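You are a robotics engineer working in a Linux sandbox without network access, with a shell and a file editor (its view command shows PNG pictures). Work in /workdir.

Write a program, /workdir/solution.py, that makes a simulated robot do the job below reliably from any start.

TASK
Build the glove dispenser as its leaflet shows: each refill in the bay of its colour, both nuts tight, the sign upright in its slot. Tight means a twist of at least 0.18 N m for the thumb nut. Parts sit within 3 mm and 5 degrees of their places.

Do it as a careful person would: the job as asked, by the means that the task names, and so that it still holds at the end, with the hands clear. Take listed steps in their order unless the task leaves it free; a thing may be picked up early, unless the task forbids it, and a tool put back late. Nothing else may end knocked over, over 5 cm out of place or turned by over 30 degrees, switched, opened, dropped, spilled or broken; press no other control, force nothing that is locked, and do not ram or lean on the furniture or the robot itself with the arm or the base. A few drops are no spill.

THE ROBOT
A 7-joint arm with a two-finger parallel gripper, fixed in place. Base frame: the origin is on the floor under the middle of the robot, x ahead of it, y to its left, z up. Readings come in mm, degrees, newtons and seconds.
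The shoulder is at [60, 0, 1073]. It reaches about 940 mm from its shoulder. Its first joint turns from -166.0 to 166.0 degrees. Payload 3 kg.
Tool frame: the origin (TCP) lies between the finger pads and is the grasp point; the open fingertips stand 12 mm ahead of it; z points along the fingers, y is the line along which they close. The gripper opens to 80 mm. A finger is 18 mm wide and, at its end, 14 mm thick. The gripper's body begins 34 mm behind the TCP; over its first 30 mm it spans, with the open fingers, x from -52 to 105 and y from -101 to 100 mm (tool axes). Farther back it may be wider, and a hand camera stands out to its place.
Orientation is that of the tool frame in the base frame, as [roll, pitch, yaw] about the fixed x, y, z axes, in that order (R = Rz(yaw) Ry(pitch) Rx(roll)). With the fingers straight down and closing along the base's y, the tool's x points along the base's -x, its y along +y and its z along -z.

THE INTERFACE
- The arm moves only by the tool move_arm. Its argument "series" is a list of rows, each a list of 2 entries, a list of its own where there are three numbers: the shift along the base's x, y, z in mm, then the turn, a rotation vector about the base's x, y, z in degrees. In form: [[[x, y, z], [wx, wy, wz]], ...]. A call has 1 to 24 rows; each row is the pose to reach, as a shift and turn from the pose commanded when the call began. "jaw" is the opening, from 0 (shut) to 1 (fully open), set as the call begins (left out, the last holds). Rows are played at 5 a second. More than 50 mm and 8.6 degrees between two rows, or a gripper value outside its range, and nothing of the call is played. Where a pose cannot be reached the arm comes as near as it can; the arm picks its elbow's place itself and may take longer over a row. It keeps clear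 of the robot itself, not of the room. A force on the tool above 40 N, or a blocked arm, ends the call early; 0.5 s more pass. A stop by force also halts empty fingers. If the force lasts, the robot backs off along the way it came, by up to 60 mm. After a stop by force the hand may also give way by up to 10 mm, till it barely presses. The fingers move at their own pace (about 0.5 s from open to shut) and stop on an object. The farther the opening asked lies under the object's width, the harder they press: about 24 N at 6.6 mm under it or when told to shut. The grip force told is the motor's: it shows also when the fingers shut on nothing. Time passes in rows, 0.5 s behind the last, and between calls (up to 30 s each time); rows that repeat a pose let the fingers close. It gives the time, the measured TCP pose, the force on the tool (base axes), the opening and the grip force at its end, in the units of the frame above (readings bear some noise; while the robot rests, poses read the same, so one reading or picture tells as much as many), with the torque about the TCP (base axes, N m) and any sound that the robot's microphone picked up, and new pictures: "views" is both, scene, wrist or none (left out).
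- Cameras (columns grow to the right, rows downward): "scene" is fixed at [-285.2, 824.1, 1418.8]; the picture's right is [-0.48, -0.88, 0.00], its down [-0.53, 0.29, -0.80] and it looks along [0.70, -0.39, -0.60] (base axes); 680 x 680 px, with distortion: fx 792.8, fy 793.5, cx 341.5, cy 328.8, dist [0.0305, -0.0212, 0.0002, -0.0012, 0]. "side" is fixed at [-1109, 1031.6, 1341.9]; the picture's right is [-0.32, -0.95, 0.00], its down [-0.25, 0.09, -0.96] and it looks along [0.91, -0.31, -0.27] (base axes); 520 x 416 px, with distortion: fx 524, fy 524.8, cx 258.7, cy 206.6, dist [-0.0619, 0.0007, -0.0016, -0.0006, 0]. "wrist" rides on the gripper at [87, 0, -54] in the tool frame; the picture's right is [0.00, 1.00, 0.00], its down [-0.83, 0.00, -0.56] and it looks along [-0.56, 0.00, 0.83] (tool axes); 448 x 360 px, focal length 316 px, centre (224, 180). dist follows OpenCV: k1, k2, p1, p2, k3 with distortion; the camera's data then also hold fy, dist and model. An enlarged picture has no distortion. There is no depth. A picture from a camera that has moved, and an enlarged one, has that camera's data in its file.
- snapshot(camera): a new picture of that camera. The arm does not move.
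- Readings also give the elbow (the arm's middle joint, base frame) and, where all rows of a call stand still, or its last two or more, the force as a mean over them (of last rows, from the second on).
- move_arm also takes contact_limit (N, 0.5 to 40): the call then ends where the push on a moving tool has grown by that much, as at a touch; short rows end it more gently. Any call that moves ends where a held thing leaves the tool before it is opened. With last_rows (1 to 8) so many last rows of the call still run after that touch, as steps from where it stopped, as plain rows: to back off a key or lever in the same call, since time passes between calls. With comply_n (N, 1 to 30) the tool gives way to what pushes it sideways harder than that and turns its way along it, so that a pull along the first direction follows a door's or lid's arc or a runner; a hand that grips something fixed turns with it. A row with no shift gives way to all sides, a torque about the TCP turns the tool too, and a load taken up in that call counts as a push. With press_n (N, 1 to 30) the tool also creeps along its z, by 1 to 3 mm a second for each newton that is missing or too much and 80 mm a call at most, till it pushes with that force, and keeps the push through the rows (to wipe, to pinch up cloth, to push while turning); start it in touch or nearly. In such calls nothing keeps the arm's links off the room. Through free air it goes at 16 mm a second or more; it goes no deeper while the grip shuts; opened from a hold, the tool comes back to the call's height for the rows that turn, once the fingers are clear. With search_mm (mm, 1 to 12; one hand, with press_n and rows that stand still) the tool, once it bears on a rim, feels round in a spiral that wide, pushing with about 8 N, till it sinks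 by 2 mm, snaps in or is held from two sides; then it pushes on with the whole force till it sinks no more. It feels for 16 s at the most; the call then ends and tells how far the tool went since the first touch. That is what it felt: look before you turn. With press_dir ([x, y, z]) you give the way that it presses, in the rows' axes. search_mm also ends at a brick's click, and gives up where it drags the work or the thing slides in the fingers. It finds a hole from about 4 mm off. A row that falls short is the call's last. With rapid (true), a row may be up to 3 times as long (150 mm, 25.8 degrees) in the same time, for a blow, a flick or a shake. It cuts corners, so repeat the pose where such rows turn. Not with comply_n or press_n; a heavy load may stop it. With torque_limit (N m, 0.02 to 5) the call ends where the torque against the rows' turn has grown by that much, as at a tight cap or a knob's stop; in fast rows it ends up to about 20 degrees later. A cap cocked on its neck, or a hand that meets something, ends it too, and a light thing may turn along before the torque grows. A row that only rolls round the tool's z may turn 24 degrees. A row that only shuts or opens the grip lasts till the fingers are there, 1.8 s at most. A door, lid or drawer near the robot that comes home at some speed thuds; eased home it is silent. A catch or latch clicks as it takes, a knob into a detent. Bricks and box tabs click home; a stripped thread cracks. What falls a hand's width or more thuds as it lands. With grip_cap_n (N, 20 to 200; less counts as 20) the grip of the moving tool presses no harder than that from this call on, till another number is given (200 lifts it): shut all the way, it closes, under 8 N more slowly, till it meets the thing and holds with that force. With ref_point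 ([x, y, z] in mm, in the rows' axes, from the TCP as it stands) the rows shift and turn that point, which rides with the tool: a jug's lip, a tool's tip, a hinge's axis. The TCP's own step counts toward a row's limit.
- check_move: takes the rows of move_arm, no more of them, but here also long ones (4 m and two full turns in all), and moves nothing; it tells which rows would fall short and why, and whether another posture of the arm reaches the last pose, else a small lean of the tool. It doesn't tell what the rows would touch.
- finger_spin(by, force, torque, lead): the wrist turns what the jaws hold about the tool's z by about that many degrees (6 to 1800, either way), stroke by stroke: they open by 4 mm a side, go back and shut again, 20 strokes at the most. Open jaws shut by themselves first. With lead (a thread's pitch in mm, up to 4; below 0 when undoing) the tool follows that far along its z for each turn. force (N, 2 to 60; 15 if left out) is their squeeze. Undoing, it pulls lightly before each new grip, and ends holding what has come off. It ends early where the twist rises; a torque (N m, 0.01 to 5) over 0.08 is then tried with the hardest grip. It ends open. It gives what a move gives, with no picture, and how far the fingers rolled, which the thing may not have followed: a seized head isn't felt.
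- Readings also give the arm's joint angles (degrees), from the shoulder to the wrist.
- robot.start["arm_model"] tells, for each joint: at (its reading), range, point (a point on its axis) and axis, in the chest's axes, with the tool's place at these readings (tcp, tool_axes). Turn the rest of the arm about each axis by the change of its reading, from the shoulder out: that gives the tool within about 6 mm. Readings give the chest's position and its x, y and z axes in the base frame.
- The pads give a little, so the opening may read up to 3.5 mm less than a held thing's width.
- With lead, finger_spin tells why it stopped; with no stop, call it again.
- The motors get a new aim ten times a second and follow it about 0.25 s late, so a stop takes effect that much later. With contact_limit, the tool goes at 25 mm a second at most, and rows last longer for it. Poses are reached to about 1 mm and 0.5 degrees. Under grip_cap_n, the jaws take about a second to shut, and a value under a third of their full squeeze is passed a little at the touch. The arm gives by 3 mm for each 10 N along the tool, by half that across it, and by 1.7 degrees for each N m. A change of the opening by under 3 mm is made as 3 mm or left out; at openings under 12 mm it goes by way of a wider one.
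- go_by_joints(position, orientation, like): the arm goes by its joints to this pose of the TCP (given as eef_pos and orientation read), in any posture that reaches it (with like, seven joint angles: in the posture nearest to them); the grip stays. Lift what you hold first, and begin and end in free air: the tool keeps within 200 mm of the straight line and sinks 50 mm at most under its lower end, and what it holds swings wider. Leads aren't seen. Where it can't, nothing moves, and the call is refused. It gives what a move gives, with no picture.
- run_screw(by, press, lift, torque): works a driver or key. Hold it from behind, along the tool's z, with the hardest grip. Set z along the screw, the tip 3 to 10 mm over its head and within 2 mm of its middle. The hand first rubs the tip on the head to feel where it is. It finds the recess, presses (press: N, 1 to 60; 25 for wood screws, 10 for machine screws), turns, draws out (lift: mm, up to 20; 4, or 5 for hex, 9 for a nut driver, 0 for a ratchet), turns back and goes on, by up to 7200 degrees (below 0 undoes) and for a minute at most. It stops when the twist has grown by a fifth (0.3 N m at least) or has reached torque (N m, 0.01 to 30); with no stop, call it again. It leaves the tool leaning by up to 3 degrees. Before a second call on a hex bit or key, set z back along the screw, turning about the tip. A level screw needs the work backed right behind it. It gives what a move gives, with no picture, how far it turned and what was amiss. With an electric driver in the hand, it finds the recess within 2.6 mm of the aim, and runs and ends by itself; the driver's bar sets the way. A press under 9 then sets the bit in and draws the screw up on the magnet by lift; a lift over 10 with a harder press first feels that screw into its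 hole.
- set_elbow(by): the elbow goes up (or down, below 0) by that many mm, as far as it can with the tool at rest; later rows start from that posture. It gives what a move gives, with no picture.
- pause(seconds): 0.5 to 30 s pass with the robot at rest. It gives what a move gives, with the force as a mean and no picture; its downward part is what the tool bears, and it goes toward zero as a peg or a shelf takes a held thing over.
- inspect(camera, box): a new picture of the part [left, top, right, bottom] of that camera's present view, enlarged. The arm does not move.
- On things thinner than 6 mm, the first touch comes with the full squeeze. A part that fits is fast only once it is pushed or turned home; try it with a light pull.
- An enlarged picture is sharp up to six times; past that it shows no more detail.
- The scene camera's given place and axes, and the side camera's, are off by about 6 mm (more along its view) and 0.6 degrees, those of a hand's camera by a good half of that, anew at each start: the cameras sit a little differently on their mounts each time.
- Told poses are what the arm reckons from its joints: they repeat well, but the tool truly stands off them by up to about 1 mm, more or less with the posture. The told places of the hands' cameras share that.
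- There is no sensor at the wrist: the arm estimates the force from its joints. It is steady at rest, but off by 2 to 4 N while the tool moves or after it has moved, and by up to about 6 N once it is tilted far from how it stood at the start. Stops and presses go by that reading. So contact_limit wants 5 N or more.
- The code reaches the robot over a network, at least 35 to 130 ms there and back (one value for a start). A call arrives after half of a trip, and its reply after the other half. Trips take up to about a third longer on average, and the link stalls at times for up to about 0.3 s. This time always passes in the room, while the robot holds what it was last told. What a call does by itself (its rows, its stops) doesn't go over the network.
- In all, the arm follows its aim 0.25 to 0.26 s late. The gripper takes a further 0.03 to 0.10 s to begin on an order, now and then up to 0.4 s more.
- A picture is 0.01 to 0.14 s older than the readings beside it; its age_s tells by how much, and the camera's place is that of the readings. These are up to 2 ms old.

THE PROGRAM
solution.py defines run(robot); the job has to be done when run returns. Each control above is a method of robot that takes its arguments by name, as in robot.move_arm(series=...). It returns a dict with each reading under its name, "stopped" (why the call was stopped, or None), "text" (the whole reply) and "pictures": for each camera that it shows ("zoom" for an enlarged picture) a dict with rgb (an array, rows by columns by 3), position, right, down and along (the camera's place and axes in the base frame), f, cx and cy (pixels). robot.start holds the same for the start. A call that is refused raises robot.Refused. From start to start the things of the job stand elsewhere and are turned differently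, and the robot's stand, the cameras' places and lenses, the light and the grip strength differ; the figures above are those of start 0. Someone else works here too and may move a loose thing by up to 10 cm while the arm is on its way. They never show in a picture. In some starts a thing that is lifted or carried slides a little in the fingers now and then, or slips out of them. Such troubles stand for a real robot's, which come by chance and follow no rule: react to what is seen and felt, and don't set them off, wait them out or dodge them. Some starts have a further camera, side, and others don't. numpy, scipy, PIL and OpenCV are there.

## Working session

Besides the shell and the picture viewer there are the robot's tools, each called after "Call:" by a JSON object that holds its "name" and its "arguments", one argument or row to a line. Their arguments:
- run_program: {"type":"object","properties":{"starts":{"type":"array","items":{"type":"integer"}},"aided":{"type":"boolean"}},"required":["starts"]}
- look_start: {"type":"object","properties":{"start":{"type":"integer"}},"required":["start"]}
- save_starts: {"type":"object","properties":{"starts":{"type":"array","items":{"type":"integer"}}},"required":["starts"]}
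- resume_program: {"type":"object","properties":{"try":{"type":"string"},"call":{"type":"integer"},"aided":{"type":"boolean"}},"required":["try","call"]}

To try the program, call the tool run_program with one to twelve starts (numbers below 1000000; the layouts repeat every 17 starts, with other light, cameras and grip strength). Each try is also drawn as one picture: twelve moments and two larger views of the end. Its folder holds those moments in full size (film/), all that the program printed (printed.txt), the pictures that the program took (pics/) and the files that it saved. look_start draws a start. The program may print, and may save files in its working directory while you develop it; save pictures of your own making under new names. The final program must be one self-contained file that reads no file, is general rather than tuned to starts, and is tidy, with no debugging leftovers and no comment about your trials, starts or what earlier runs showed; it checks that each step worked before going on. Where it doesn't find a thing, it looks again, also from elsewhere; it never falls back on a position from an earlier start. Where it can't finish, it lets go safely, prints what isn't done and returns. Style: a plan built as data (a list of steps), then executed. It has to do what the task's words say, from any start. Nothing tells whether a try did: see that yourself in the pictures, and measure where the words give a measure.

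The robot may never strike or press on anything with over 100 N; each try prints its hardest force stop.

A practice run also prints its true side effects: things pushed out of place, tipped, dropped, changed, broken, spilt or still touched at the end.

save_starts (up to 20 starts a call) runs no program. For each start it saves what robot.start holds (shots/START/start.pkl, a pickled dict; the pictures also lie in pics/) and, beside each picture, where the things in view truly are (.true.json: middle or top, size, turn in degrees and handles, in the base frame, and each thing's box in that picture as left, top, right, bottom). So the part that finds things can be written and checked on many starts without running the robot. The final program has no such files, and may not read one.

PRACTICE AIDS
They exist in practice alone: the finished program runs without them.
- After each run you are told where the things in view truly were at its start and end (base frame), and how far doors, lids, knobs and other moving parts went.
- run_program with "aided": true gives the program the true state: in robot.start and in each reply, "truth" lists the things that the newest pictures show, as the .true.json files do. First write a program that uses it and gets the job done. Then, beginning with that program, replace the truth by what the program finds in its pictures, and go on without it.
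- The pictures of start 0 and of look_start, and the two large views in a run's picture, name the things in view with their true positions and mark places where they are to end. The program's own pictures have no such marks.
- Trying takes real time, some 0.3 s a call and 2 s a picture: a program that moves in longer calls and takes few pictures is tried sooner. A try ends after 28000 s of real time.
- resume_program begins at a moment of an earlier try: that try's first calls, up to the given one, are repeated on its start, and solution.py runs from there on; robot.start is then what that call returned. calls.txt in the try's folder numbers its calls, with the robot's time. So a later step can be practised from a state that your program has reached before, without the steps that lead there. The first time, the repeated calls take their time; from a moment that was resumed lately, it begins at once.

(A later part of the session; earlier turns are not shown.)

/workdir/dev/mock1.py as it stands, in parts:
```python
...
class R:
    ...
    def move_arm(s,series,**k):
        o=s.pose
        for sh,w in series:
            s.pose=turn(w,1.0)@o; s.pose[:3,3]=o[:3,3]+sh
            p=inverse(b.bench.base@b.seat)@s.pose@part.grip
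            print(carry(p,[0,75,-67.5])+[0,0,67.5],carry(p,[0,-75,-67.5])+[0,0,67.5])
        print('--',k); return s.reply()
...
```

```bash
cd /workdir; cp solution.py /tmp/sol_dbg.py; sed -n '355,358p' runs/028_start43/calls.txt | cut -c1-150; cat > solution.py <<'EOF'
import numpy as np
def run(robot):
    def show(tag,r):
        t={x['name']:x for x in r.get('truth') or [] if 'centre' in x}
        nut=[x for x in r.get('truth') or [] if x['name']=='thumb nut' and x['centre'][2]>800]
        b=t.get('dispenser base')
        print(tag,'t%.0f'%r['time_s'],r['eef_pos'],r['contact_force'],r['wrist_torque'][2],r['finger_gap'],[round(q) for q in r['joint angles']],b and (b['centre'][:2],b['yaw']),[(n['centre'][2],n['yaw']) for n in nut],r['stopped'] or '')
    def roll(a,dz,jaw,step,**k):
        n=int(np.ceil(abs(a)/step))
        rows=[[[0,0,0],[0,0,0]]]*2+[[[0,0,round(dz*i/n,2)],[0,0,round(-a*i/n,1)]] for i in list(range(1,n+1))+[n]]
        return robot.move_arm(series=rows,jaw=jaw,**k)
    r=roll(-170,0,.47,12); show('unw',r)
    for i in range(19):
        r=roll(140,-140/360,0,12,torque_limit=0.3); show('on ',r)
        back=-110-r['joint angles'][6]
        r=roll(back,0,.47,15); show('off',r)
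EOF
```

```text
355 417.0 s move_arm
356 418.2 s move_arm
357 419.1 s move_arm
358 422.1 s move_arm
```

Call:
{"name": "resume_program", "arguments": {
  "try": "runs/028_start43",
  "call": 357,
  "aided": true
}}

```text
start 43: the program ran to its end; ended at 550 s after 39 calls; force stops 0; side effects: none; picture: runs/029_start43/film.png
truly, at the start (base frame, mm): dispenser base middle [338.0, 371.0, 774.0], turned 73.0 degrees; side cheek middle [91.0, 542.0, 760.0], turned -46.0 degrees; side cheek middle [147.0, 484.0, 760.0], turned -46.0 degrees; blue glove refill middle [185.0, 669.0, 760.0], turned -46.0 degrees; green glove refill middle [231.0, 622.0, 760.0], turned -46.0 degrees; orange glove refill middle [277.0, 575.0, 760.0], turned -46.0 degrees; keeper bar middle [515.0, 208.0, 729.0], turned 40.0 degrees; gloves sign middle [625.0, 178.0, 791.0], turned 40.0 degrees; thumb nut middle [526.0, 102.0, 731.0], turned -50.0 degrees; thumb nut middle [480.0, 63.0, 731.0], turned -50.0 degrees; dispenser fittings tray middle [546.0, 171.0, 729.0], turned -50.0 degrees
truly, at the end (base frame, mm): dispenser base middle [337.0, 370.0, 774.0], turned 73.0 degrees; side cheek middle [305.0, 265.0, 768.0], turned -108.0 degrees; side cheek middle [370.0, 474.0, 768.0], turned -107.0 degrees; blue glove refill middle [319.0, 313.0, 768.0], turned -107.0 degrees; green glove refill middle [337.0, 370.0, 768.0], turned -107.0 degrees; orange glove refill middle [356.0, 428.0, 768.0], turned -107.0 degrees; keeper bar middle [295.0, 383.0, 810.0], turned 73.0 degrees; gloves sign middle [625.0, 178.0, 791.0], turned 40.0 degrees; thumb nut middle [526.0, 102.0, 731.0], turned -50.0 degrees; thumb nut middle [263.0, 279.0, 822.0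], turned -70.0 degrees; refill tray middle [175.0, 567.0, 725.0], turned -46.0 degrees; dispenser fittings tray middle [546.0, 171.0, 729.0], turned -50.0 degrees
truly, parts that move: upper organiser drawer slides from 0 (shut) to 145 (open) mm: 0 at the start, 0 to 0 on the way, 0 at the end; lower organiser drawer slides from 0 (shut) to 145 (open) mm: 0 at the start, 0 to 0 on the way, 0 at the end
 165, 3, 16, -110] ([338.0, 370.0], 73.0) [(824.0, -151.0)] 
on  t510 [263.8, 279.2, 832.7] [-2.8, -1.9, 2.7] 0.12 24.6 [12, -1, 43, 166, 2, 14, 31] ([338.0, 370.0], 73.0) [(824.0, 68.0)] 
off t514 [264.5, 279.5, 832.3] [0.3, -0.8, 1.0] 0.05 37.5 [16, 0, 39, 165, 2, 16, -110] ([338.0, 370.0], 73.0) [(824.0, 68.0)] 
on  t518 [263.8, 279.1, 832.2] [-1.7, 1.0, 1.5] 0.04 25.1 [15, 0, 39, 166, 2, 14, 30] ([338.0, 370.0], 73.0) [(823.0, -72.0)] 
off t521 [264.6, 279.4, 831.9] [0.0, -1.5, 0.3] 0.08 37.0 [18, 0, 36, 165, 2, 15, -110] ([338.0, 370.0], 73.0) [(823.0, -72.0)] 
on  t525 [263.4, 278.8, 831.6] [-4.2, -4.3, 2.3] 0.07 25.1 [18, 0, 37, 166, 2, 14, 30] ([338.0, 370.0], 73.0) [(823.0, 148.0)] 
off t529 [264.9, 279.7, 831.2] [-0.5, -0.3, 1.6] 0.07 38.1 [20, 0, 34, 165, 2, 15, -110] ([338.0, 370.0], 73.0) [(823.0, 148.0)] 
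on  t532 [263.1, 278.8, 830.8] [-4.6, -4.6, 4.1] 0.04 24.6 [20, 0, 34, 166, 1, 13, 31] ([338.0, 370.0], 73.0) [(823.0, 8.0)] 
off t536 [264.8, 279.7, 831.2] [0.8, -1.9, 3.0] 0.04 37.5 [21, 0, 33, 165, 1, 15, -111] ([338.0, 370.0], 73.0) [(823.0, 7.0)] 
on  t539 [263.9, 278.8, 831.0] [-0.9, 0.8, 2.0] 0.1 24.8 [21, 0, 33, 166, 3, 14, -50] ([337.0, 370.0], 73.0) [(822.0, -57.0)] stopped in row 8: the torque grew by the amount asked; the commanded pose is now the measured one
off t541 [263.7, 279.2, 830.4] [0.4, 0.4, 1.0] 0.12 37.8 [22, 0, 32, 165, 1, 15, -109] ([337.0, 370.0], 73.0) [(822.0, -57.0)] 
on  t542 [263.9, 279.0, 830.5] [0.0, -1.0, 1.7] 0.03 24.6 [22, 0, 32, 165, 2, 15, -107] ([337.0, 370.0], 73.0) [(822.0, -65.0)] stopped in row 4: the torque grew by the amount asked; the commanded pose is now the measured one
off t544 [263.8, 279.0, 830.4] [0.1, 0.3, 2.1] 0.14 37.8 [22, 0, 32, 165, 2, 15, -110] ([337.0, 370.0], 73.0) [(822.0, -65.0)] 
on  t546 [263.8, 279.1, 830.5] [2.9, -1.6, 1.3] 0.03 24.6 [22, 0, 32, 166, 2, 15, -106] ([337.0, 370.0], 73.0) [(822.0, -67.0)] stopped in row 4: the torque grew by the amount asked; the commanded pose is now the measured one
off t547 [263.7, 279.1, 830.4] [1.4, -0.6, 0.5] 0.09 37.5 [22, 0, 32, 166, 2, 15, -110] ([337.0, 370.0], 73.0) [(822.0, -67.0)] 
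on  t549 [263.9, 279.0, 830.4] [2.0, -0.9, 2.2] 0.02 24.6 [22, 0, 32, 166, 2, 14, -104] ([337.0, 370.0], 73.0) [(822.0, -70.0)] stopped in row 4: the torque grew by the amount asked; the commanded pose is now the measured one
off t550 [263.8, 279.1, 830.4] [0.2, -0.8, 1.4] 0.11 37.8 [22, 0, 32, 166, 2, 15, -110] ([337.0, 370.0], 73.0) [(822.0, -70.0)]
```

```bash
cd /workdir; head -c 2500 runs/029_start43/printed.txt; for d in runs/02[5-8]_start*; do echo -n "$(basename $d) "; grep -A1 '^> take cheek' $d/printed.txt | head -0; grep -o "{'jaw': 0.0}.* g1[0-9.]*/[0-9.]*" $d/printed.txt | head -1 | grep -o "g1.*" | tr '\n' ' '; grep -B1 -m1 "^> tighten" $d/printed.txt | grep -o "#[0-9]*" | tr '\n' ' '; echo; done | sort -t/ -k2 -n | column -c 200
```

```text
unw t423 [264.3, 279.3, 836.9] [-0.4, 0.3, 1.2] 0.07 38.3 [1, -2, 55, 165, 8, 16, -105] ([338.0, 370.0], 73.0) [(828.0, -47.0)] 
on  t427 [263.4, 279.1, 836.5] [-4.5, -1.5, 3.2] 0.03 24.8 [-18, -5, 77, 166, 19, 16, 28] ([338.0, 370.0], 73.0) [(828.0, 173.0)] 
off t431 [264.7, 279.4, 836.5] [-0.5, -1.3, 0.5] 0.04 37.8 [1, -2, 54, 165, 7, 16, -102] ([338.0, 370.0], 73.0) [(828.0, 172.0)] 
on  t435 [263.3, 279.3, 836.2] [-4.8, -2.6, 4.2] 0.08 24.8 [-18, -5, 77, 166, 17, 15, 32] ([338.0, 370.0], 73.0) [(828.0, 32.0)] 
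off t438 [264.7, 279.5, 835.8] [-1.0, -0.2, 1.2] 0.14 37.8 [1, -2, 54, 165, 7, 16, -104] ([338.0, 370.0], 73.0) [(828.0, 31.0)] 
on  t442 [263.0, 279.3, 836.1] [-8.5, -1.2, 5.7] 0.08 25.1 [-16, -4, 73, 166, 15, 16, 31] ([338.0, 370.0], 73.0) [(827.0, -109.0)] 
off t446 [264.5, 279.5, 835.9] [-0.4, -0.8, 1.8] 0.14 37.3 [2, -2, 53, 165, 7, 16, -105] ([338.0, 370.0], 73.0) [(827.0, -109.0)] 
on  t450 [263.3, 279.2, 835.6] [-3.6, -1.8, 4.0] 0.03 25.1 [-15, -3, 72, 166, 13, 15, 32] ([338.0, 370.0], 73.0) [(827.0, 111.0)] 
off t453 [264.6, 279.4, 835.5] [-0.2, -1.2, 0.4] 0.06 38.1 [2, -2, 54, 165, 6, 17, -106] ([338.0, 370.0], 73.0) [(827.0, 111.0)] 
on  t457 [263.2, 279.4, 835.1] [-6.9, -1.3, 5.7] 0.15 24.6 [-15, -3, 72, 166, 12, 15, 31] ([338.0, 370.0], 73.0) [(826.0, -29.0)] 
off t461 [264.8, 279.3, 835.5] [0.5, 1.0, 0.2] 0.09 37.5 [1, -2, 54, 165, 7, 16, -107] ([338.0, 370.0], 73.0) [(826.0, -30.0)] 
on  t465 [263.0, 279.1, 834.9] [-3.9, 2.2, 2.3] 0.1 25.1 [-13, -3, 70, 166, 11, 15, 31] ([338.0, 370.0], 73.0) [(826.0, -170.0)] 
off t469 [264.9, 279.4, 834.4] [-0.4, 0.7, -0.8] 0.09 38.1 [2, -1, 53, 165, 5, 16, -107] ([338.0, 370.0], 73.0) [(826.0, -170.0)] 
on  t472 [263.1, 279.3, 834.1] [-7.9, -0.4, 5.1] 0.2 25.1 [-14, -2, 71, 166, 10, 15, 30] ([338.0, 370.0], 73.0) [(826.0, 50.0)] 
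off t477 [264.7, 279.3, 834.6] [-0.6, 0.1, 1.4] 0.16 37.3 [0, -1, 55, 165, 6, 16, -107] ([338.0, 370.0], 73.0) [(826.0, 49.0)] 
on  t480 [263.3, 279.1, 834.2] [-9.0, -0.1, 5.0] 0.02 24.6 [-13, -2, 69, 166, 8, 14, 31] ([338.0, 370.0], 73.0) [(825.0, -90.0)] 
off t484 [264.5, 279.5, 833.7] [-0.2, -1.5, 1.5] 0.13 37.5 [0, -1, 55, 165, 5, 16, -109] ([338.0, 370.0], 73.0) [(825.0, -90.0)] 
on  t488 [264.0, 279.2, 833.4] [-1.7, -2.1, 1.1] 0.06 24.8 [-4, -1, 59, 166, 4, 14, 32] ([338.0, 370.0], 73.0) [(825.0, 129.0)] 
off t491 [264.9, 279.5, 833.5] [-1.8, -0.8, 0.0] 0.06 37.8 [5, -1, 49, 165, 4, 16, -110] ([338.0, 370.0], 73.0) [(825.0, 129.0)] 
on  t495 [263.6, 278.9, 833.0] bash: column: command not found
```

```bash
cd /workdir && ls dev dev/src && wc -l dev/src/* && cat dev/build.py && cat dev/src/a_geometry.py dev/src/d_arm.py
```

```text
dev:
build.py
cal009.pkl
dbg.py
draw.py
e1.py
e_step.py
ed.py
ex1.py
ex2.py
ex_lib.py
fc.py
fm.py
ft1.py
ft2.py
ft3.py
gp.py
gp2.py
hist.py
inj.py
lay.py
lg.sh
lg2.sh
meas.py
meas2.py
meas3.py
mock1.py
mont.py
mv.py
names.py
off.py
ov.sh
probe.py
rect.py
sg1.py
sg2.py
slides.py
sol.py
src
src_022
src_024
src_025
src_026
src_027
stat.py
t1.py
tq1.py
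tq2.py
v1.py
v2.py
v3.py
v4.py
v5.py
v6.py
v7.py
v8.py
v9.py

dev/src:
a_geometry.py
b_shapes.py
c_vision.py
d_arm.py
e_kit.py
f_bench.py
g_build.py
h_plan.py
  128 dev/src/a_geometry.py
  210 dev/src/b_shapes.py
  316 dev/src/c_vision.py
  183 dev/src/d_arm.py
   97 dev/src/e_kit.py
  331 dev/src/f_bench.py
  526 dev/src/g_build.py
   58 dev/src/h_plan.py
 1849 total
import sys,glob
parts=sorted(glob.glob('/workdir/dev/src/*.py'))
src=''.join(open(p).read() for p in parts)
for extra in sys.argv[1:]: src+='\n\n'+open(extra).read()
open('/workdir/solution.py','w').write(src)
open('/workdir/dev/sol.py','w').write(''.join(open(p).read() for p in parts))
"""Build the glove dispenser: cheeks, refills, keeper bar, thumb nuts, sign.

Lengths are in mm and angles in degrees. A pose is a 4 x 4 matrix in the robot's base frame.
Things are found by fitting their edge models to pictures, chiefly those of the hand camera.
"""
import contextlib
import itertools
from dataclasses import dataclass, field

import cv2
import numpy as np
from scipy.optimize import least_squares
from scipy.spatial.transform import Rotation

X, Y, Z = np.eye(3)


class Trouble(Exception):
    """One attempt at a step has failed; the step may be tried again."""


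class BadGrip(Trouble):
    """The part in the fingers has to be put down and taken anew."""


class BaseMoved(Trouble):
    """The base has to be looked for anew."""


# ---------------------------------------------------------------- geometry

def first(entry):
    return entry[0]


def shift(x=0.0, y=0.0, z=0.0):
    pose = np.eye(4)
    pose[:3, 3] = x, y, z
    return pose


def turn(axis, angle):
    pose = np.eye(4)
    pose[:3, :3] = Rotation.from_rotvec(np.asarray(axis, float) * angle, degrees=True).as_matrix()
    return pose


def from_twist(twist):
    """The pose of a shift and a rotation vector, given as six numbers."""
    return shift(*twist[:3]) @ turn(twist[3:], 1.0)


def to_twist(pose):
    return np.r_[pose[:3, 3], Rotation.from_matrix(pose[:3, :3]).as_rotvec(degrees=True)]


def inverse(pose):
    result = np.eye(4)
    result[:3, :3] = pose[:3, :3].T
    result[:3, 3] = -pose[:3, :3].T @ pose[:3, 3]
    return result


def carry(pose, points):
    return np.asarray(points, float) @ pose[:3, :3].T + pose[:3, 3]


def unit(vectors):
    return vectors / (np.linalg.norm(vectors, axis=-1, keepdims=True) + 1e-12)


def wrap(angle):
    return (angle + 180.0) % 360.0 - 180.0


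def bearing(vector):
    return float(np.degrees(np.arctan2(vector[1], vector[0])))


def difference(pose, goal):
    """Shift and turn, in base axes, that take a pose to a goal."""
    return np.r_[goal[:3, 3] - pose[:3, 3], to_twist(goal @ inverse(pose))[3:]]


def apart(pose, other):
    """Distance and angle between two poses."""
    step = difference(pose, other)
    return float(np.linalg.norm(step[:3])), float(np.linalg.norm(step[3:]))


def raised(pose, height):
    return shift(z=height) @ pose


def at_height(pose, height):
    return raised(pose, height - pose[2, 3])


def placed(boxes, pose):
    """Boxes, each a pose and half sizes, carried from a thing's own frame to where the thing is."""
    return [(pose @ place, half) for place, half in boxes]


def lowest(boxes):
    return min(pose[2, 3] - abs(pose[2, :3]) @ half for pose, half in boxes)


def level(pose):
    return shift(*pose[:3, 3]) @ turn(Z, bearing(pose[:3, 0]))


DOWN = turn(X, 180)


def hand_pose(position, heading, pitch=0.0):
    """Fingers down, the camera's side towards the heading; a positive pitch lowers the camera."""
    return shift(*position) @ turn(Z, heading) @ DOWN @ turn(Y, -pitch)


def backed_off(tool, distance):
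    """The tool's pose moved as steeply up as it can go without a shift along its fingers' closing line."""
    return shift(*unit(Z - tool[:3, 1] * tool[2, 1]) * distance) @ tool


def heading_of(tool):
    return bearing(np.cross(Z, tool[:3, 1]))


# ---------------------------------------------------------------- the arm

def rows_of(steps):
    """Rows for the robot. Each turn is told so that it runs on from the one before, also past a half turn."""
    rows, before = [], NONE
    for step in steps:
        before = min(step[3:], step[3:] - 360 * unit(step[3:]), key=lambda spin: np.linalg.norm(spin - before))
        rows.append([np.round(step[:3], 1).tolist(), np.round(before, 1).tolist()])
    return rows


class Arm:
    """Absolute moves, on top of the robot's relative rows."""

    def __init__(self, robot):
        self.robot = robot
        self.note(robot.start)
        model = robot.start["arm_model"]
        shoulder, elbow, wrist = (np.array(model["point"][k]) for k in (1, 3, 5))
        lever = np.array(model["tcp"]) - wrist
        self.shoulder = np.array(robot.start["chest position"]) + shoulder
        self.span = np.linalg.norm(elbow - shoulder) + np.linalg.norm(wrist - elbow)
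        self.wrist_back = lever @ np.array(model["tool_axes"])[:, 2]
        self.wrist_side = np.sqrt(lever @ lever - self.wrist_back ** 2)
        self.roll_range = model["range"][6]

    def note(self, reply):
        self.reply = reply
        self.pose = shift(*reply["eef_pos"])
        self.pose[:3, :3] = Rotation.from_euler("xyz", reply["orientation"], degrees=True).as_matrix()
        self.gap = reply["finger_gap"]
        self.force = np.array(reply["contact_force"])
        self.joints = reply["joint angles"]
        return reply["stopped"]

    def ask(self, control, **arguments):
        try:
            return getattr(self.robot, control)(**arguments)
        except self.robot.Refused as refusal:
            raise Trouble(f"the robot refused: {refusal}") from refusal

    def rest(self):
        """Wait until the arm stands still."""
        for _ in range(6):
            before = self.pose
            self.note(self.ask("pause", seconds=0.5))
            distance, angle = apart(before, self.pose)
            if distance < 0.3 and angle < 0.2:
                return

    def azimuth(self, point):
        return bearing(point - self.shoulder)

    def posture(self, tool):
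        """Reach to spare and the last joint's angle for a tool pose, with the elbow up."""
        arm = carry(inverse(tool), self.shoulder) + Z * self.wrist_back
        spare = self.span - np.hypot(np.hypot(arm[0], arm[1]) - self.wrist_side, arm[2])
        middle = np.mean(self.roll_range)
        return spare, wrap(-bearing(arm) - middle) + middle

    def strain(self, tool):
        """Zero for a pose that is easy to reach, above 10 for one that is out of reach."""
        spare, roll = self.posture(tool)
        margin = min(roll - self.roll_range[0], self.roll_range[1] - roll)
        return (max(0, 1 - spare / 35) ** 2 + max(0, 1 - margin / 45) ** 2) * 3 + 10 * (spare < 3 or margin < 8)

    def path(self, start, goal, step, swing):
        """Poses along the straight line, rolling the way round that the last joint allows."""
        about = heading_of(goal) - heading_of(start)
        roll = self.posture(start)[1]
        if start is self.pose:
            roll = self.joints[6] + wrap(roll - self.joints[6])
        wanted = wrap(self.azimuth(goal[:3, 3]) - self.azimuth(start[:3, 3])) - self.posture(goal)[1] + roll
        about = wanted + wrap(about - wanted) if abs(wrap(about)) > 20 else wrap(about)
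        rest = difference(start, turn(Z, -about) @ goal)[3:]
        travel = goal[:3, 3] - start[:3, 3]
        count = int(max(1, np.ceil(np.linalg.norm(travel) / step),
                        np.ceil(np.hypot(about, np.linalg.norm(rest)) / swing)))
        poses = []
        for share in np.arange(1, count + 1) / count:
            pose = turn(Z, about * share) @ turn(rest, share) @ start
            pose[:3, 3] = start[:3, 3] + travel * share
            poses.append(pose)
        return poses

    def reaches(self, goals):
        """Whether the arm could go through these poses, one after the other."""
        poses = [pose for leg in zip([self.pose] + goals, goals) for pose in self.path(*leg, 400, 70)]
        with contextlib.suppress(Trouble):
            reply = self.ask("check_move", series=rows_of(difference(self.pose, pose) for pose in poses))
            return not reply.get("would fall short", "").startswith("row")
        return False

    def play(self, steps, **options):
        """Play rows of shifts and turns. Gives the reason of a stop, or None."""
        return self.note(self.ask("move_arm", series=rows_of(steps), **options))

    def move(self, goal, step=40.0, swing=7.5, **options):
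        """Move straight to the goal and make sure of being there."""
        poses, origin = self.path(self.pose, goal, step, swing), self.pose
        for start in range(0, len(poses), 22):
            stretch = poses[start:start + 22]
            stop = self.play([difference(origin, pose) for pose in stretch + stretch[-1:]], **options)
            origin = stretch[-1]
            distance, angle = apart(self.pose, origin)
            if stop or distance > 8 or angle > 4:
                raise Trouble(stop or "the arm fell short")

    def settle(self, goal, point):
        """Close in on the goal's orientation, then on the place of the given point, as well as the arm resolves them."""
        held = carry(inverse(goal), point)
        self.creep(lambda: np.r_[NONE, difference(self.pose, goal)[3:]], 0.27)
        self.creep(lambda: np.r_[(point - carry(self.pose, held)) * [1, 1, 0], NONE], 0.45)

    def creep(self, error, enough):
        """The arm answers in steps, so ask for a part of the error at a time and keep the best of the answers."""
        asked, answers = np.zeros(6), []
        for _ in range(6):
            answers.append((np.linalg.norm(error()), asked))
            if answers[-1][0] < enough:
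                return
            step = error() * (1.0 if answers[-1][0] > 4 * enough else 0.6)
            asked = asked + step
            self.nudge(step)
        best = min(answers, key=first)
        if best[0] < np.linalg.norm(error()) - 0.2 * enough:
            self.nudge(best[1] - asked)

    def nudge(self, step):
        if stop := self.play([step, step]):
            raise Trouble(stop)

    def slide(self, distance, step, up=Z, **options):
        """Go straight up, or down if the distance is below zero. Gives the reason of a stop, or None."""
        count = int(np.clip(np.ceil(abs(distance) / step), 1, 24))
        return self.play([np.r_[up * distance * (k + 1) / count, NONE] for k in range(count)], **options)

    def unwind(self, back, on):
        """Roll the hand until its last joint has so much room to turn back and on."""
        angle = np.clip(self.joints[6], self.roll_range[0] + back, self.roll_range[1] - on) - self.joints[6]
        if abs(angle) > 3:
            self.move(self.pose @ turn(Z, angle), swing=15)

    @property
    def wound_up(self):
        """Whether the shoulder's joints have crept round against each other, so that one may soon meet its end."""
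        return abs(self.joints[0] - self.azimuth(self.pose[:3, 3])) > 85

    def unwind_shoulder(self):
        """Rise, and go by the joints to the posture of the start, a little higher up."""
        start = self.robot.start
        position = (np.array(start["eef_pos"]) + Z * 60).tolist()
        self.slide(position[2] - self.pose[2, 3], 25)
        self.note(self.ask("go_by_joints", position=position, orientation=start["orientation"],
                           like=start["joint angles"]))

    def set_jaws(self, gap):
        """A stop by force halts the fingers, so they are then told once more."""
        for _ in range(2):
            if not self.play([np.zeros(6)] * 2, jaw=float(np.clip(gap / OPENING, 0, 1))):
                return


def clearance(boxes, others):
    """The least distance between two sets of boxes, as their widest gap along a face's or two edges' normal."""
    if not others:
        return 30.0
    (axes, middle, half), (other_axes, other_middle, other_half) = (
        (np.array([pose[:3, :3].T for pose, _ in group]), np.array([pose[:3, 3] for pose, _ in group]),
         np.array([half for _, half in group])) for group in (boxes, others))
    between = other_middle[None] - middle[:, None]
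    reach = np.linalg.norm(half, axis=1)[:, None] + np.linalg.norm(other_half, axis=1)[None]
    a, b = np.nonzero(np.linalg.norm(between, axis=2) < reach + 30)
    if not len(a):
        return 30.0
    crossed = np.cross(axes[a][:, :, None], other_axes[b][:, None]).reshape(-1, 9, 3)
    normals = unit(np.concatenate([axes[a], other_axes[b], crossed], axis=1))
    gaps = (abs(normals @ between[a, b][..., None]) - abs(normals @ axes[a].transpose(0, 2, 1)) @ half[a][..., None]
            - abs(normals @ other_axes[b].transpose(0, 2, 1)) @ other_half[b][..., None])[..., 0]
    gaps[np.linalg.norm(normals, axis=2) < 0.9] = -np.inf
    return float(min(30.0, gaps.max(1).min()))
```

```bash
cd /workdir && cat dev/src/e_kit.py dev/src/f_bench.py
```

```text
# ---------------------------------------------------------------- the kit

THREAD = 6.2    # how far over its seat a nut meets its thread


@dataclass(eq=False)
class Kind:
    name: str
    shape: Shape
    depth: float            # how far under its top the TCP takes it
    offsets: tuple          # where along it the TCP may take it, the best place first
    entry: float            # how far over its seat it first meets the base
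    mark: float             # how far from its middle it meets a stud, or the end of its bay or slot
    leeway: float = 4       # how much wider than it the fingers open to let it go
    leans: tuple = (0,)     # the angles at which it may stand in its seat
    round: bool = False
    drilled: bool = True    # whether it goes over studs, and not between walls

    @property
    def width(self):
        return 2 * self.shape.half[0]

    @property
    def foot(self):
        return -Z * self.shape.half[2]

    @property
    def flips(self):
        """The turns about its length after which it is as good as before."""
        return [turn(Y, angle) for angle in ((0, 180) if self.drilled and not self.round else (0,))]

    def across(self, grip):
        """Its size between the fingers."""
        return 2 * self.shape.half[np.argmax(abs(grip[1, :3]))]

    def opening(self, grip):
        return min(OPENING, self.across(grip) + 10)

    def resting(self, pose, height):
        return raised(pose, height - lowest([(pose, self.shape.half)]))

    def attitudes(self):
        """Ways in which it may lie after a fall."""
        if self.round:
            return [np.eye(4)]
        rolls = np.arange(0, 181 / len(self.flips), 22.5)
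        return [turn(X, slope) @ turn(Y, roll) for slope in (0, 20, -20, 40, -40) for roll in rolls] + [turn(X, 90)]

    def corner(self, grip):
        """The point of its foot that meets the base on the camera's side."""
        return self.foot + Y * self.mark * np.sign(grip[0, 1])


CHEEK = Kind("cheek", drilled_shape((9, 60, 36.5), STUD_Y, "white"), 11, (0, 14, 26, 38, 46, 52), STUD_TOP, STUD_Y)
REFILLS = {colour: Kind(f"{colour} refill", refill_shape(colour), 4.5, (0, 14, 28, 40, 46, 51), 11, 59,
                        drilled=False) for colour in REFILL_COLOURS}
BAR = Kind("keeper bar", drilled_shape((12, 119, 5), STUD_X, "grey"), -4, (42, 50, 58, 66, 74, 82), STUD_TOP - 73, STUD_X)
NUT = Kind("thumb nut", nut_shape(), -2, (0,), STUD_TOP - 83 - THREAD, 0, leeway=12, round=True)
SIGN = Kind("sign", sign_shape(), 13, (14, 26, 38), SLOT_TOP, 75, leeway=20, leans=(0, 3.3, -3.3), drilled=False)
KIT = (SIGN, *REFILLS.values(), CHEEK, CHEEK, BAR, NUT, NUT)


def places(colours):
    """The kind of part and its seat for each place on a base whose bays have these colours, from the left."""
    found = {"keeper bar": (BAR, shift(0, STUD_Y, 78) @ turn(Z, 90)),
             "sign": (SIGN, shift(0, SLOT_Y, 67.5) @ turn(Z, 90))}
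    for side, x in (("left", -STUD_X), ("right", STUD_X)):
        found[f"{side} cheek"] = CHEEK, shift(x, 0, 36.5)
        found[f"{side} thumb nut"] = NUT, shift(x, STUD_Y, 90.5 + THREAD)
    for x, colour in zip((-BAY_PITCH, 0, BAY_PITCH), colours):
        found[f"{colour} refill"] = REFILLS[colour], shift(x, 0, 36)
    return found


@dataclass(eq=False)
class Part:
    kind: Kind
    pose: np.ndarray = None     # where it is, if that is known
    last: np.ndarray = None     # where it was before it was taken or went missing
    home: np.ndarray = None     # where it was first seen
    grip: np.ndarray = None     # its pose in the tool's frame, while it is held
    seat: np.ndarray = None     # its pose on the base, once it is fitted
    caught: bool = False        # whether it has failed to go in

    @property
    def fallen(self):
        return self.seat is None and self.kind is not SIGN and self.pose[2, 2] < np.cos(np.radians(2.5))

    def forget(self):
        self.pose, self.last = None, self.last if self.pose is None else self.pose

    def boxes(self):
        if self.kind.round:
            return [(self.pose @ turn(Z, angle), np.array([13, 5.4, 7.5])) for angle in (0, 45, 90, 135)]
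        return boxes_of(self.kind.shape, self.pose)


# ---------------------------------------------------------------- looking at the bench

SURE = 0.7      # the share of a thing's edges that a picture must bear out
ROAM = 430      # how far from the base the hand may go for a look
LEDGES = (2, 22, 82)    # heights over the table at which a fallen part may lie: on a tray, on the bays, on other parts


class Bench:
    """What is known of the things on the table, and the looks that keep it up to date."""

    def __init__(self, arm, start):
        self.arm, self.park = arm, arm.pose
        self.lens = inverse(arm.pose) @ Picture(start["pictures"]["wrist"]).told
        self.mount = np.eye(4)
        self.base = self.base_shape = self.colours = None
        self.parts = [Part(kind) for kind in KIT]
        self.sign = self.parts[KIT.index(SIGN)]

    @property
    def table(self):
        return self.base[2, 3] - PLATE_HEIGHT if self.base is not None else self.arm.shoulder[2] - 300

    @property
    def held(self):
        return next((part for part in self.parts if part.grip is not None), None)

    def safe_height(self, tool):
        """The least height of the TCP at which the hand, turned like this, and its load pass over everything."""
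        part, turned = self.held, at_height(tool, 0)
        hang = -lowest(placed(finger_boxes(OPENING) + body_boxes(), turned))
        return self.table + 160 + max(hang, 5 - lowest(boxes_of(part.kind.shape, turned @ part.grip)) if part else 0)

    def boxes(self, without=None, base=True, fitted=True):
        """Solid boxes of the things whose places are known."""
        known = [part for part in self.parts
                 if part.pose is not None and part is not without and (fitted or part.seat is None)]
        return [box for part in known for box in part.boxes()] + (boxes_of(self.base_shape, self.base) if base else [])

    def picture(self, data):
        return Picture(data, self.mount, placed(finger_boxes(self.arm.gap), self.arm.pose))

    def snap(self):
        self.arm.rest()
        if self.held:
            self.held.pose = self.arm.pose @ self.held.grip
        return self.picture(self.arm.ask("snapshot", camera="wrist")["pictures"]["wrist"])

    def zoom(self, whole, points, margin):
        """An enlarged picture of the part of the present view that holds the points."""
        pixels = np.clip(whole.project(np.array(points))[0], 0, whole.size)
        half = whole.size / 2 * np.clip(((np.ptp(pixels, axis=0) + 2 * margin) / whole.size).max(), 1 / 6, 0.8)
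        middle = np.clip((pixels.min(0) + pixels.max(0)) / 2, half, whole.size - half)
        box = [int(value) for value in np.r_[middle - half, middle + half]]
        return self.picture(self.arm.ask("inspect", camera="wrist", box=box)["pictures"]["zoom"])

    def travel(self, goal):
        """Go up, across and down to the goal. An empty hand opens on the way."""
        arm, safe = self.arm, max(self.safe_height(self.arm.pose), self.safe_height(goal))
        options = {} if self.held else {"jaw": 1.0}
        if np.linalg.norm(difference(arm.pose, goal)[:2]) > 15 or apart(arm.pose, goal)[1] > 10:
            if arm.wound_up and not self.held:
                arm.unwind_shoulder()
            if arm.pose[2, 3] < safe - 3:
                arm.move(at_height(arm.pose, safe), step=30)
            if goal[2, 3] < safe - 3:
                arm.move(at_height(goal, safe), **options)
        arm.move(goal, **options)

    def view_pose(self, target, side, distance, tilt):
        """The tool's pose for a look at the target. The side turns the camera round it, from the robot's side."""
        built_in = np.degrees(np.arccos(self.lens[2, 2]))
        tool = hand_pose(NONE, self.arm.azimuth(target) + 180 + side, tilt - built_in)
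        camera = tool @ self.lens
        return shift(*(target - camera[:3, 2] * distance - camera[:3, 3])) @ tool

    def look_at(self, target, side, distance, tilt):
        """Take a picture from the view asked for, or from the nearest one that the arm reaches with ease."""
        if side is None:
            side = wrap(heading_of(self.arm.pose) - self.arm.azimuth(target) - 180)
        options = [(self.view_pose(target, side * share, distance, tilt + more), 3 * (1 - share) + more / 15)
                   for share in (1, 0.85, 0.7, 0.5, 0) for more in (0, 6, 12, 18, 24, 30)]
        tool = min(options, key=lambda option: self.arm.strain(option[0]) + option[1])[0]
        if self.base is not None:
            out = difference(self.base, tool)[:3] * [1, 1, 0]
            tool = shift(*(unit(out) * min(0, ROAM - np.linalg.norm(out)))) @ tool
        self.travel(at_height(tool, max(tool[2, 3], self.safe_height(tool))))
        return self.snap()

    def around(self, point, swing, radius):
        """The point of the table at a radius from the shoulder, swung round it from the given point."""
        return carry(turn(Z, self.arm.azimuth(point) + swing), X * radius) + [*self.arm.shoulder[:2], self.table]

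    # the base

    def assembly(self, colours):
        """The shape of the base with all that has been fitted to it."""
        shape = base_shape(colours)
        for part in self.parts:
            if part.seat is not None:
                shape.add(part.kind.shape, part.seat)
        return shape

    def place_base(self, pose):
        self.base = pose
        for part in self.parts:
            if part.seat is not None:
                part.pose = pose @ part.seat

    def spot_base(self, picture):
        """Seek the base in a picture, by its labels and near its last place. Gives its fit, or None."""
        guesses = [guess for guess in label_rows(picture) if self.colours in (None, guess[1])]
        guesses += [(pose, self.colours) for pose in near(self.base, 8)] if self.base is not None else []
        boxes = boxes_of(self.held.kind.shape, self.arm.pose @ self.held.grip) if self.held else []
        fits = [(fit_shape([picture], self.assembly(colours), pose, (20, 20, 30, 2, 2, 10), boxes, (6, *RADII)), colours)
                for pose, colours in guesses]
        fit, colours = max(fits, key=lambda entry: entry[0].score, default=(Fit(None), None))
        if fit.support < SURE or fit.seen < 0.25:
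            return None
        self.colours, self.base_shape = colours, base_shape(colours)
        self.place_base(level(fit.pose))
        return fit

    def find_base(self):
        """Look for the base with the scene camera; failing that, with the hand camera from several places."""
        self.travel(self.park)
        scene = Picture(self.arm.ask("snapshot", camera="scene")["pictures"]["scene"])
        if self.spot_base(scene):
            return
        aim = scene.eye + scene.camera[:3, 2] * (self.table - scene.eye[2]) / scene.camera[2, 2]
        for swing, radius in itertools.product((0, 18, -18, 36, -36), (620, 460)):
            target = self.around(aim if self.base is None else self.base[:3, 3], swing, radius)
            if self.spot_base(self.look_at(target, 0, 440, 24)):
                return
        raise BaseMoved("the base is nowhere to be seen")

    def follow_base(self):
        """Find the base again after it has been moved."""
        height = self.base[2, 3]
        self.find_base()
        self.place_base(at_height(self.base, height))
        for side in (0, 60, -60):
            if self.spot_base(self.look_at(self.base[:3, 3], side, 380, 34)):
                self.place_base(at_height(self.base, height))
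                return
        raise BaseMoved("the base does not show clearly")

    def calibrate(self):
        """Find how the hand camera sits, from looks at the base from all sides and at the fingers."""
        sightings = []
        for side, tilt in ((-85, 30), (0, 46), (0, 10), (80, 26), (165, 19)):
            picture = self.look_at(self.base[:3, 3], side, 310, tilt)
            if fit := self.spot_base(picture):
                sightings.append((picture, fit, np.diag([0.6, 0.6, 0.6, 0.06, 0.06, 0.06]) ** 2, None))
        if len(sightings) < 3:
            raise BaseMoved("the base did not show clearly from all sides")
        self.solve_mount(sightings)
        whole, tool = self.snap(), self.arm.pose
        pads = [self.zoom(whole, carry(tool, [[9, side * (self.arm.gap / 2 + 7), 0]]), 45) for side in (1, -1)]
        for pad in pads:
            pad.fingers = []
        fit = best_fit(pads, finger_shape(self.arm.gap), [tool @ shift(z=back) for back in (0, 2, -2, 4, -4)],
                       (2, 2, 2, 0.02, 0.02, 0.02), [], 1, (2, 1.2, 0.7, 0.4, 0.3))
        if fit.support > 0.8:
            self.solve_mount(sightings + [(pads[0], fit, np.diag([0.6, 0.6, 0.4, 9, 9, 9]) ** 2, tool)])

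    def solve_mount(self, sightings):
        """Sightings are a picture, a fit, its further uncertainty and the thing's pose if that is known."""
        weights = [np.linalg.cholesky(np.linalg.inv(np.linalg.inv(fit.information) + noise)).T
                   for _, fit, noise, _ in sightings]

        def residuals(values):
            mount, base = from_twist(values[:6]), level(self.base) @ from_twist(values[6:])
            errors = [weight @ difference(picture.told @ mount @ inverse(picture.camera) @ fit.pose,
                                          base if known is None else known)
                      for (picture, fit, _, known), weight in zip(sightings, weights)]
            return np.concatenate(errors + [values[:6] / [4, 4, 8, 0.4, 0.4, 0.4], values[9:11] / 0.3])

        solution = least_squares(residuals, np.zeros(12))
        if abs(solution.fun).max() > 8:
            raise Trouble("the looks at the base disagree")
        self.mount, self.base = from_twist(solution.x[:6]), level(self.base) @ from_twist(solution.x[6:])

    def refit_base(self, pictures, in_front=()):
        """Bring the base's pose up to date, as the camera sees it from here."""
        fit = best_fit(pictures, self.assembly(self.colours), near(self.base, 4), (1.5, 1.5, 0.7, 0.05, 0.05, 0.3),
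                       self.boxes(base=False, fitted=False) + list(in_front), 0.8, (3, 2, 1.2, 0.8, 0.6))
        if fit.support < 0.6:
            raise BaseMoved("the base is not where it was")
        self.place_base(fit.pose)

    def refine_base(self, close_up):
        """Shift the base's pose so that it is right for the spot that an enlarged picture shows."""
        fit = fit_shape([close_up], self.base_shape, self.base, (1, 1, 0.4, 0.01, 0.01, 0.01), self.boxes(base=False),
                        (1.2, 0.8, 0.5, 0.4))
        if fit.support > SURE:
            self.place_base(fit.pose)

    # the parts in their seats

    def seen_in_seat(self, part, seat, picture):
        """The part's shift and turn from its seat if the picture shows it there, or else None."""
        kind, pose = part.kind, self.base @ seat
        guesses = [pose @ shift(*kind.foot) @ turn(Y, lean) @ shift(*-kind.foot) for lean in kind.leans]
        slack = (1.5, 1.5, 1.5, 1, 1, 0.01 if kind.round else 1)
        fit = best_fit([picture], kind.shape, guesses, slack, self.boxes(without=part), 0.9)
        distance, angle = apart(fit.pose @ shift(*kind.foot), pose @ shift(*kind.foot))
        clear = fit.support > (0.3 if kind is NUT else 0.6)     # a black nut hardly stands out from a dark table
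        if clear and fit.colour > 0.4 and fit.seen > 0.15 and distance < 3.5 and angle < 4.3:
            return to_twist(inverse(pose) @ fit.pose)
        return None

    def book(self, part, seat):
        part.seat, part.pose = seat, self.base @ seat

    def check_seat(self, part, seat, sides=(None, 50, -50)):
        """Look at a seat, from several sides if need be, and book the part as fitted if it sits there."""
        for side in sides:
            picture = self.look_at(carry(self.base @ seat, -part.kind.foot), side, 240, 24)
            self.refit_base([picture], boxes_of(part.kind.shape, self.base @ seat))
            off = self.seen_in_seat(part, seat, picture)
            if off is not None:
                self.book(part, seat @ from_twist(off * [1, 1, 0, 0, part.kind is SIGN, 1]))
                return True
        return False

    def check_all(self):
        """Make sure that every part is still in its seat."""
        unseen = list(self.parts)
        for side in (0, 70, -70, 35, -35):
            picture = self.look_at(carry(self.base, Z * 60), side, 320, 30)
            self.refit_base([picture])
            unseen = [part for part in unseen if self.seen_in_seat(part, part.seat, picture) is None]
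            if not unseen:
                return
        raise Trouble("not seen in place: " + ", ".join(part.kind.name for part in unseen))

    # the loose parts

    def see_loose(self, part):
        """Make sure that a part still stands where it was, and bring its pose up to date."""
        pictures = [self.snap()]
        if part.kind.round:
            pictures.append(self.zoom(pictures[0], [part.pose[:3, 3]], 60))
        slack = {NUT: (4, 4, 1.5, 0.5, 0.5, 0.01), SIGN: (4, 4, 0.1, 0.1, 1, 4)}.get(part.kind, (4, 4, 1.5, 0.5, 0.5, 4))
        fit = best_fit(pictures, part.kind.shape, near(part.pose, 4), slack, self.boxes(without=part), 0.85,
                       axes=part.pose[:3, :3])
        if fit.support < (0.58 if part.kind in (NUT, SIGN) else SURE) or fit.colour < 0.45:
            raise (Trouble if part.seat is None else BaseMoved)(f"the {part.kind.name} is not where it was")
        part.pose = fit.pose

    def accept(self, part, fits, colour):
        """Place a part by the best of the fits that are clear and lie where nothing else is known to be."""
        others = self.boxes(without=part)
        fits = [fit for fit in fits if fit.support > SURE and fit.colour > colour and fit.seen > 0.6
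                and clearance(Part(part.kind, fit.pose).boxes(), others) > -3]
        part.pose = max(fits, key=lambda fit: fit.score, default=Fit(None)).pose

    def spot_part(self, part, picture, middle, reach):
        """Seek a part that stands upright within reach of a point of the table."""
        kind, boxes = part.kind, self.boxes(without=part)
        rest = kind.resting(np.eye(4), self.table + TRAY_FLOOR)
        guesses = search_picture(picture, kind.shape, [rest], middle, reach, 1 if kind.round else 180, 6)
        slack = (10, 10, 2, 0.5, 0.5, 0.01 if kind.round else 10)
        self.accept(part, [fit_shape([picture], kind.shape, guess, slack, boxes) for guess in guesses], 0.75)

    def spot_fallen(self, part, side):
        """Seek a part in any attitude round the place where it was lost, and fit it to looks from three sides."""
        kind, boxes, others = part.kind, self.boxes(without=part), self.boxes(without=part, base=False)
        slack = (12, 12, 12, 10, 10, 0.01 if kind.round else 10)
        target = np.r_[part.last[:2, 3], self.table + 30]
        picture = self.look_at(target, side, 390, 10)
        rests = [kind.resting(pose, self.table + height) for pose in kind.attitudes() for height in LEDGES]
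        guesses = [guess for guess in search_picture(picture, kind.shape, rests, target, 150, 1 if kind.round else 360, 3)
                   if clearance([(guess, kind.shape.half)], others) > -8]
        fits = [fit_shape([picture], kind.shape, guess, slack, boxes, (6, *RADII)) for guess in guesses[:60]]
        fits = sorted(fits, key=lambda fit: -fit.score)[:6]
        if not fits:
            return
        pictures = [picture] + [self.look_at(fits[0].pose[:3, 3], side + more, 330, 30) for more in (70, -70)]
        sight = unit(fits[0].pose[:3, 3] - picture.eye)
        self.accept(part, [best_fit(pictures, kind.shape, [shift(*sight * far) @ fit.pose for far in (0, 7, -7, 14, -14)],
                                    slack, boxes, 0.85) for fit in fits], 0.55)
        if part.pose is not None:
            part.pose = max((part.pose @ flip for flip in kind.flips), key=lambda pose: pose[2, 2])

    def missing(self):
        return [part for part in self.parts if part.pose is None]

    def confirm(self, part, side):
        """A drawing on the leaflet may pass for a nut from one side, but not from two."""
        place = part.pose[:3, 3]
        for other in (side + 45, side - 45):
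            self.spot_part(part, self.look_at(place, other, 400, 22), place, 6)
            if part.pose is not None:
                return

    def scan(self, target, side, distance):
        """Take one look for the missing parts, first at their last places, so that none is taken for another."""
        sought = self.missing()
        picture = self.look_at(target, side, distance, 20)
        for part in sought:
            if part.last is not None:
                self.spot_part(part, picture, part.last[:3, 3], 10)
        for part in self.missing():
            self.spot_part(part, picture, target, 300)
        for part in sought:
            if part.kind is NUT and part.pose is not None:
                self.confirm(part, side)
            if part.home is None:
                part.home = part.pose

    def survey(self):
        """Find all the parts: where they last were, fallen near there, or anywhere on the table."""
        middle = self.base[:3, 3]
        radius = np.linalg.norm((middle - self.arm.shoulder)[:2])
        for side in (0, 70, -70):
            lost = [part for part in self.missing() if part.last is not None]
            for part in lost:
                if part.pose is None:
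                    self.scan(np.r_[part.last[:2, 3], self.table], side, 400)
            for part in lost:
                if part.pose is None and part.kind is not SIGN:
                    self.spot_fallen(part, side)
            for further, swing in itertools.product((60, 190, -90), (30, -30, 0)):
                if not self.missing():
                    return
                self.scan(self.around(middle, swing * 620 / max(radius, 500), radius + further), side, 440)
        if self.missing():
            raise Trouble("nowhere to be seen: " + ", ".join(part.kind.name for part in self.missing()))
```

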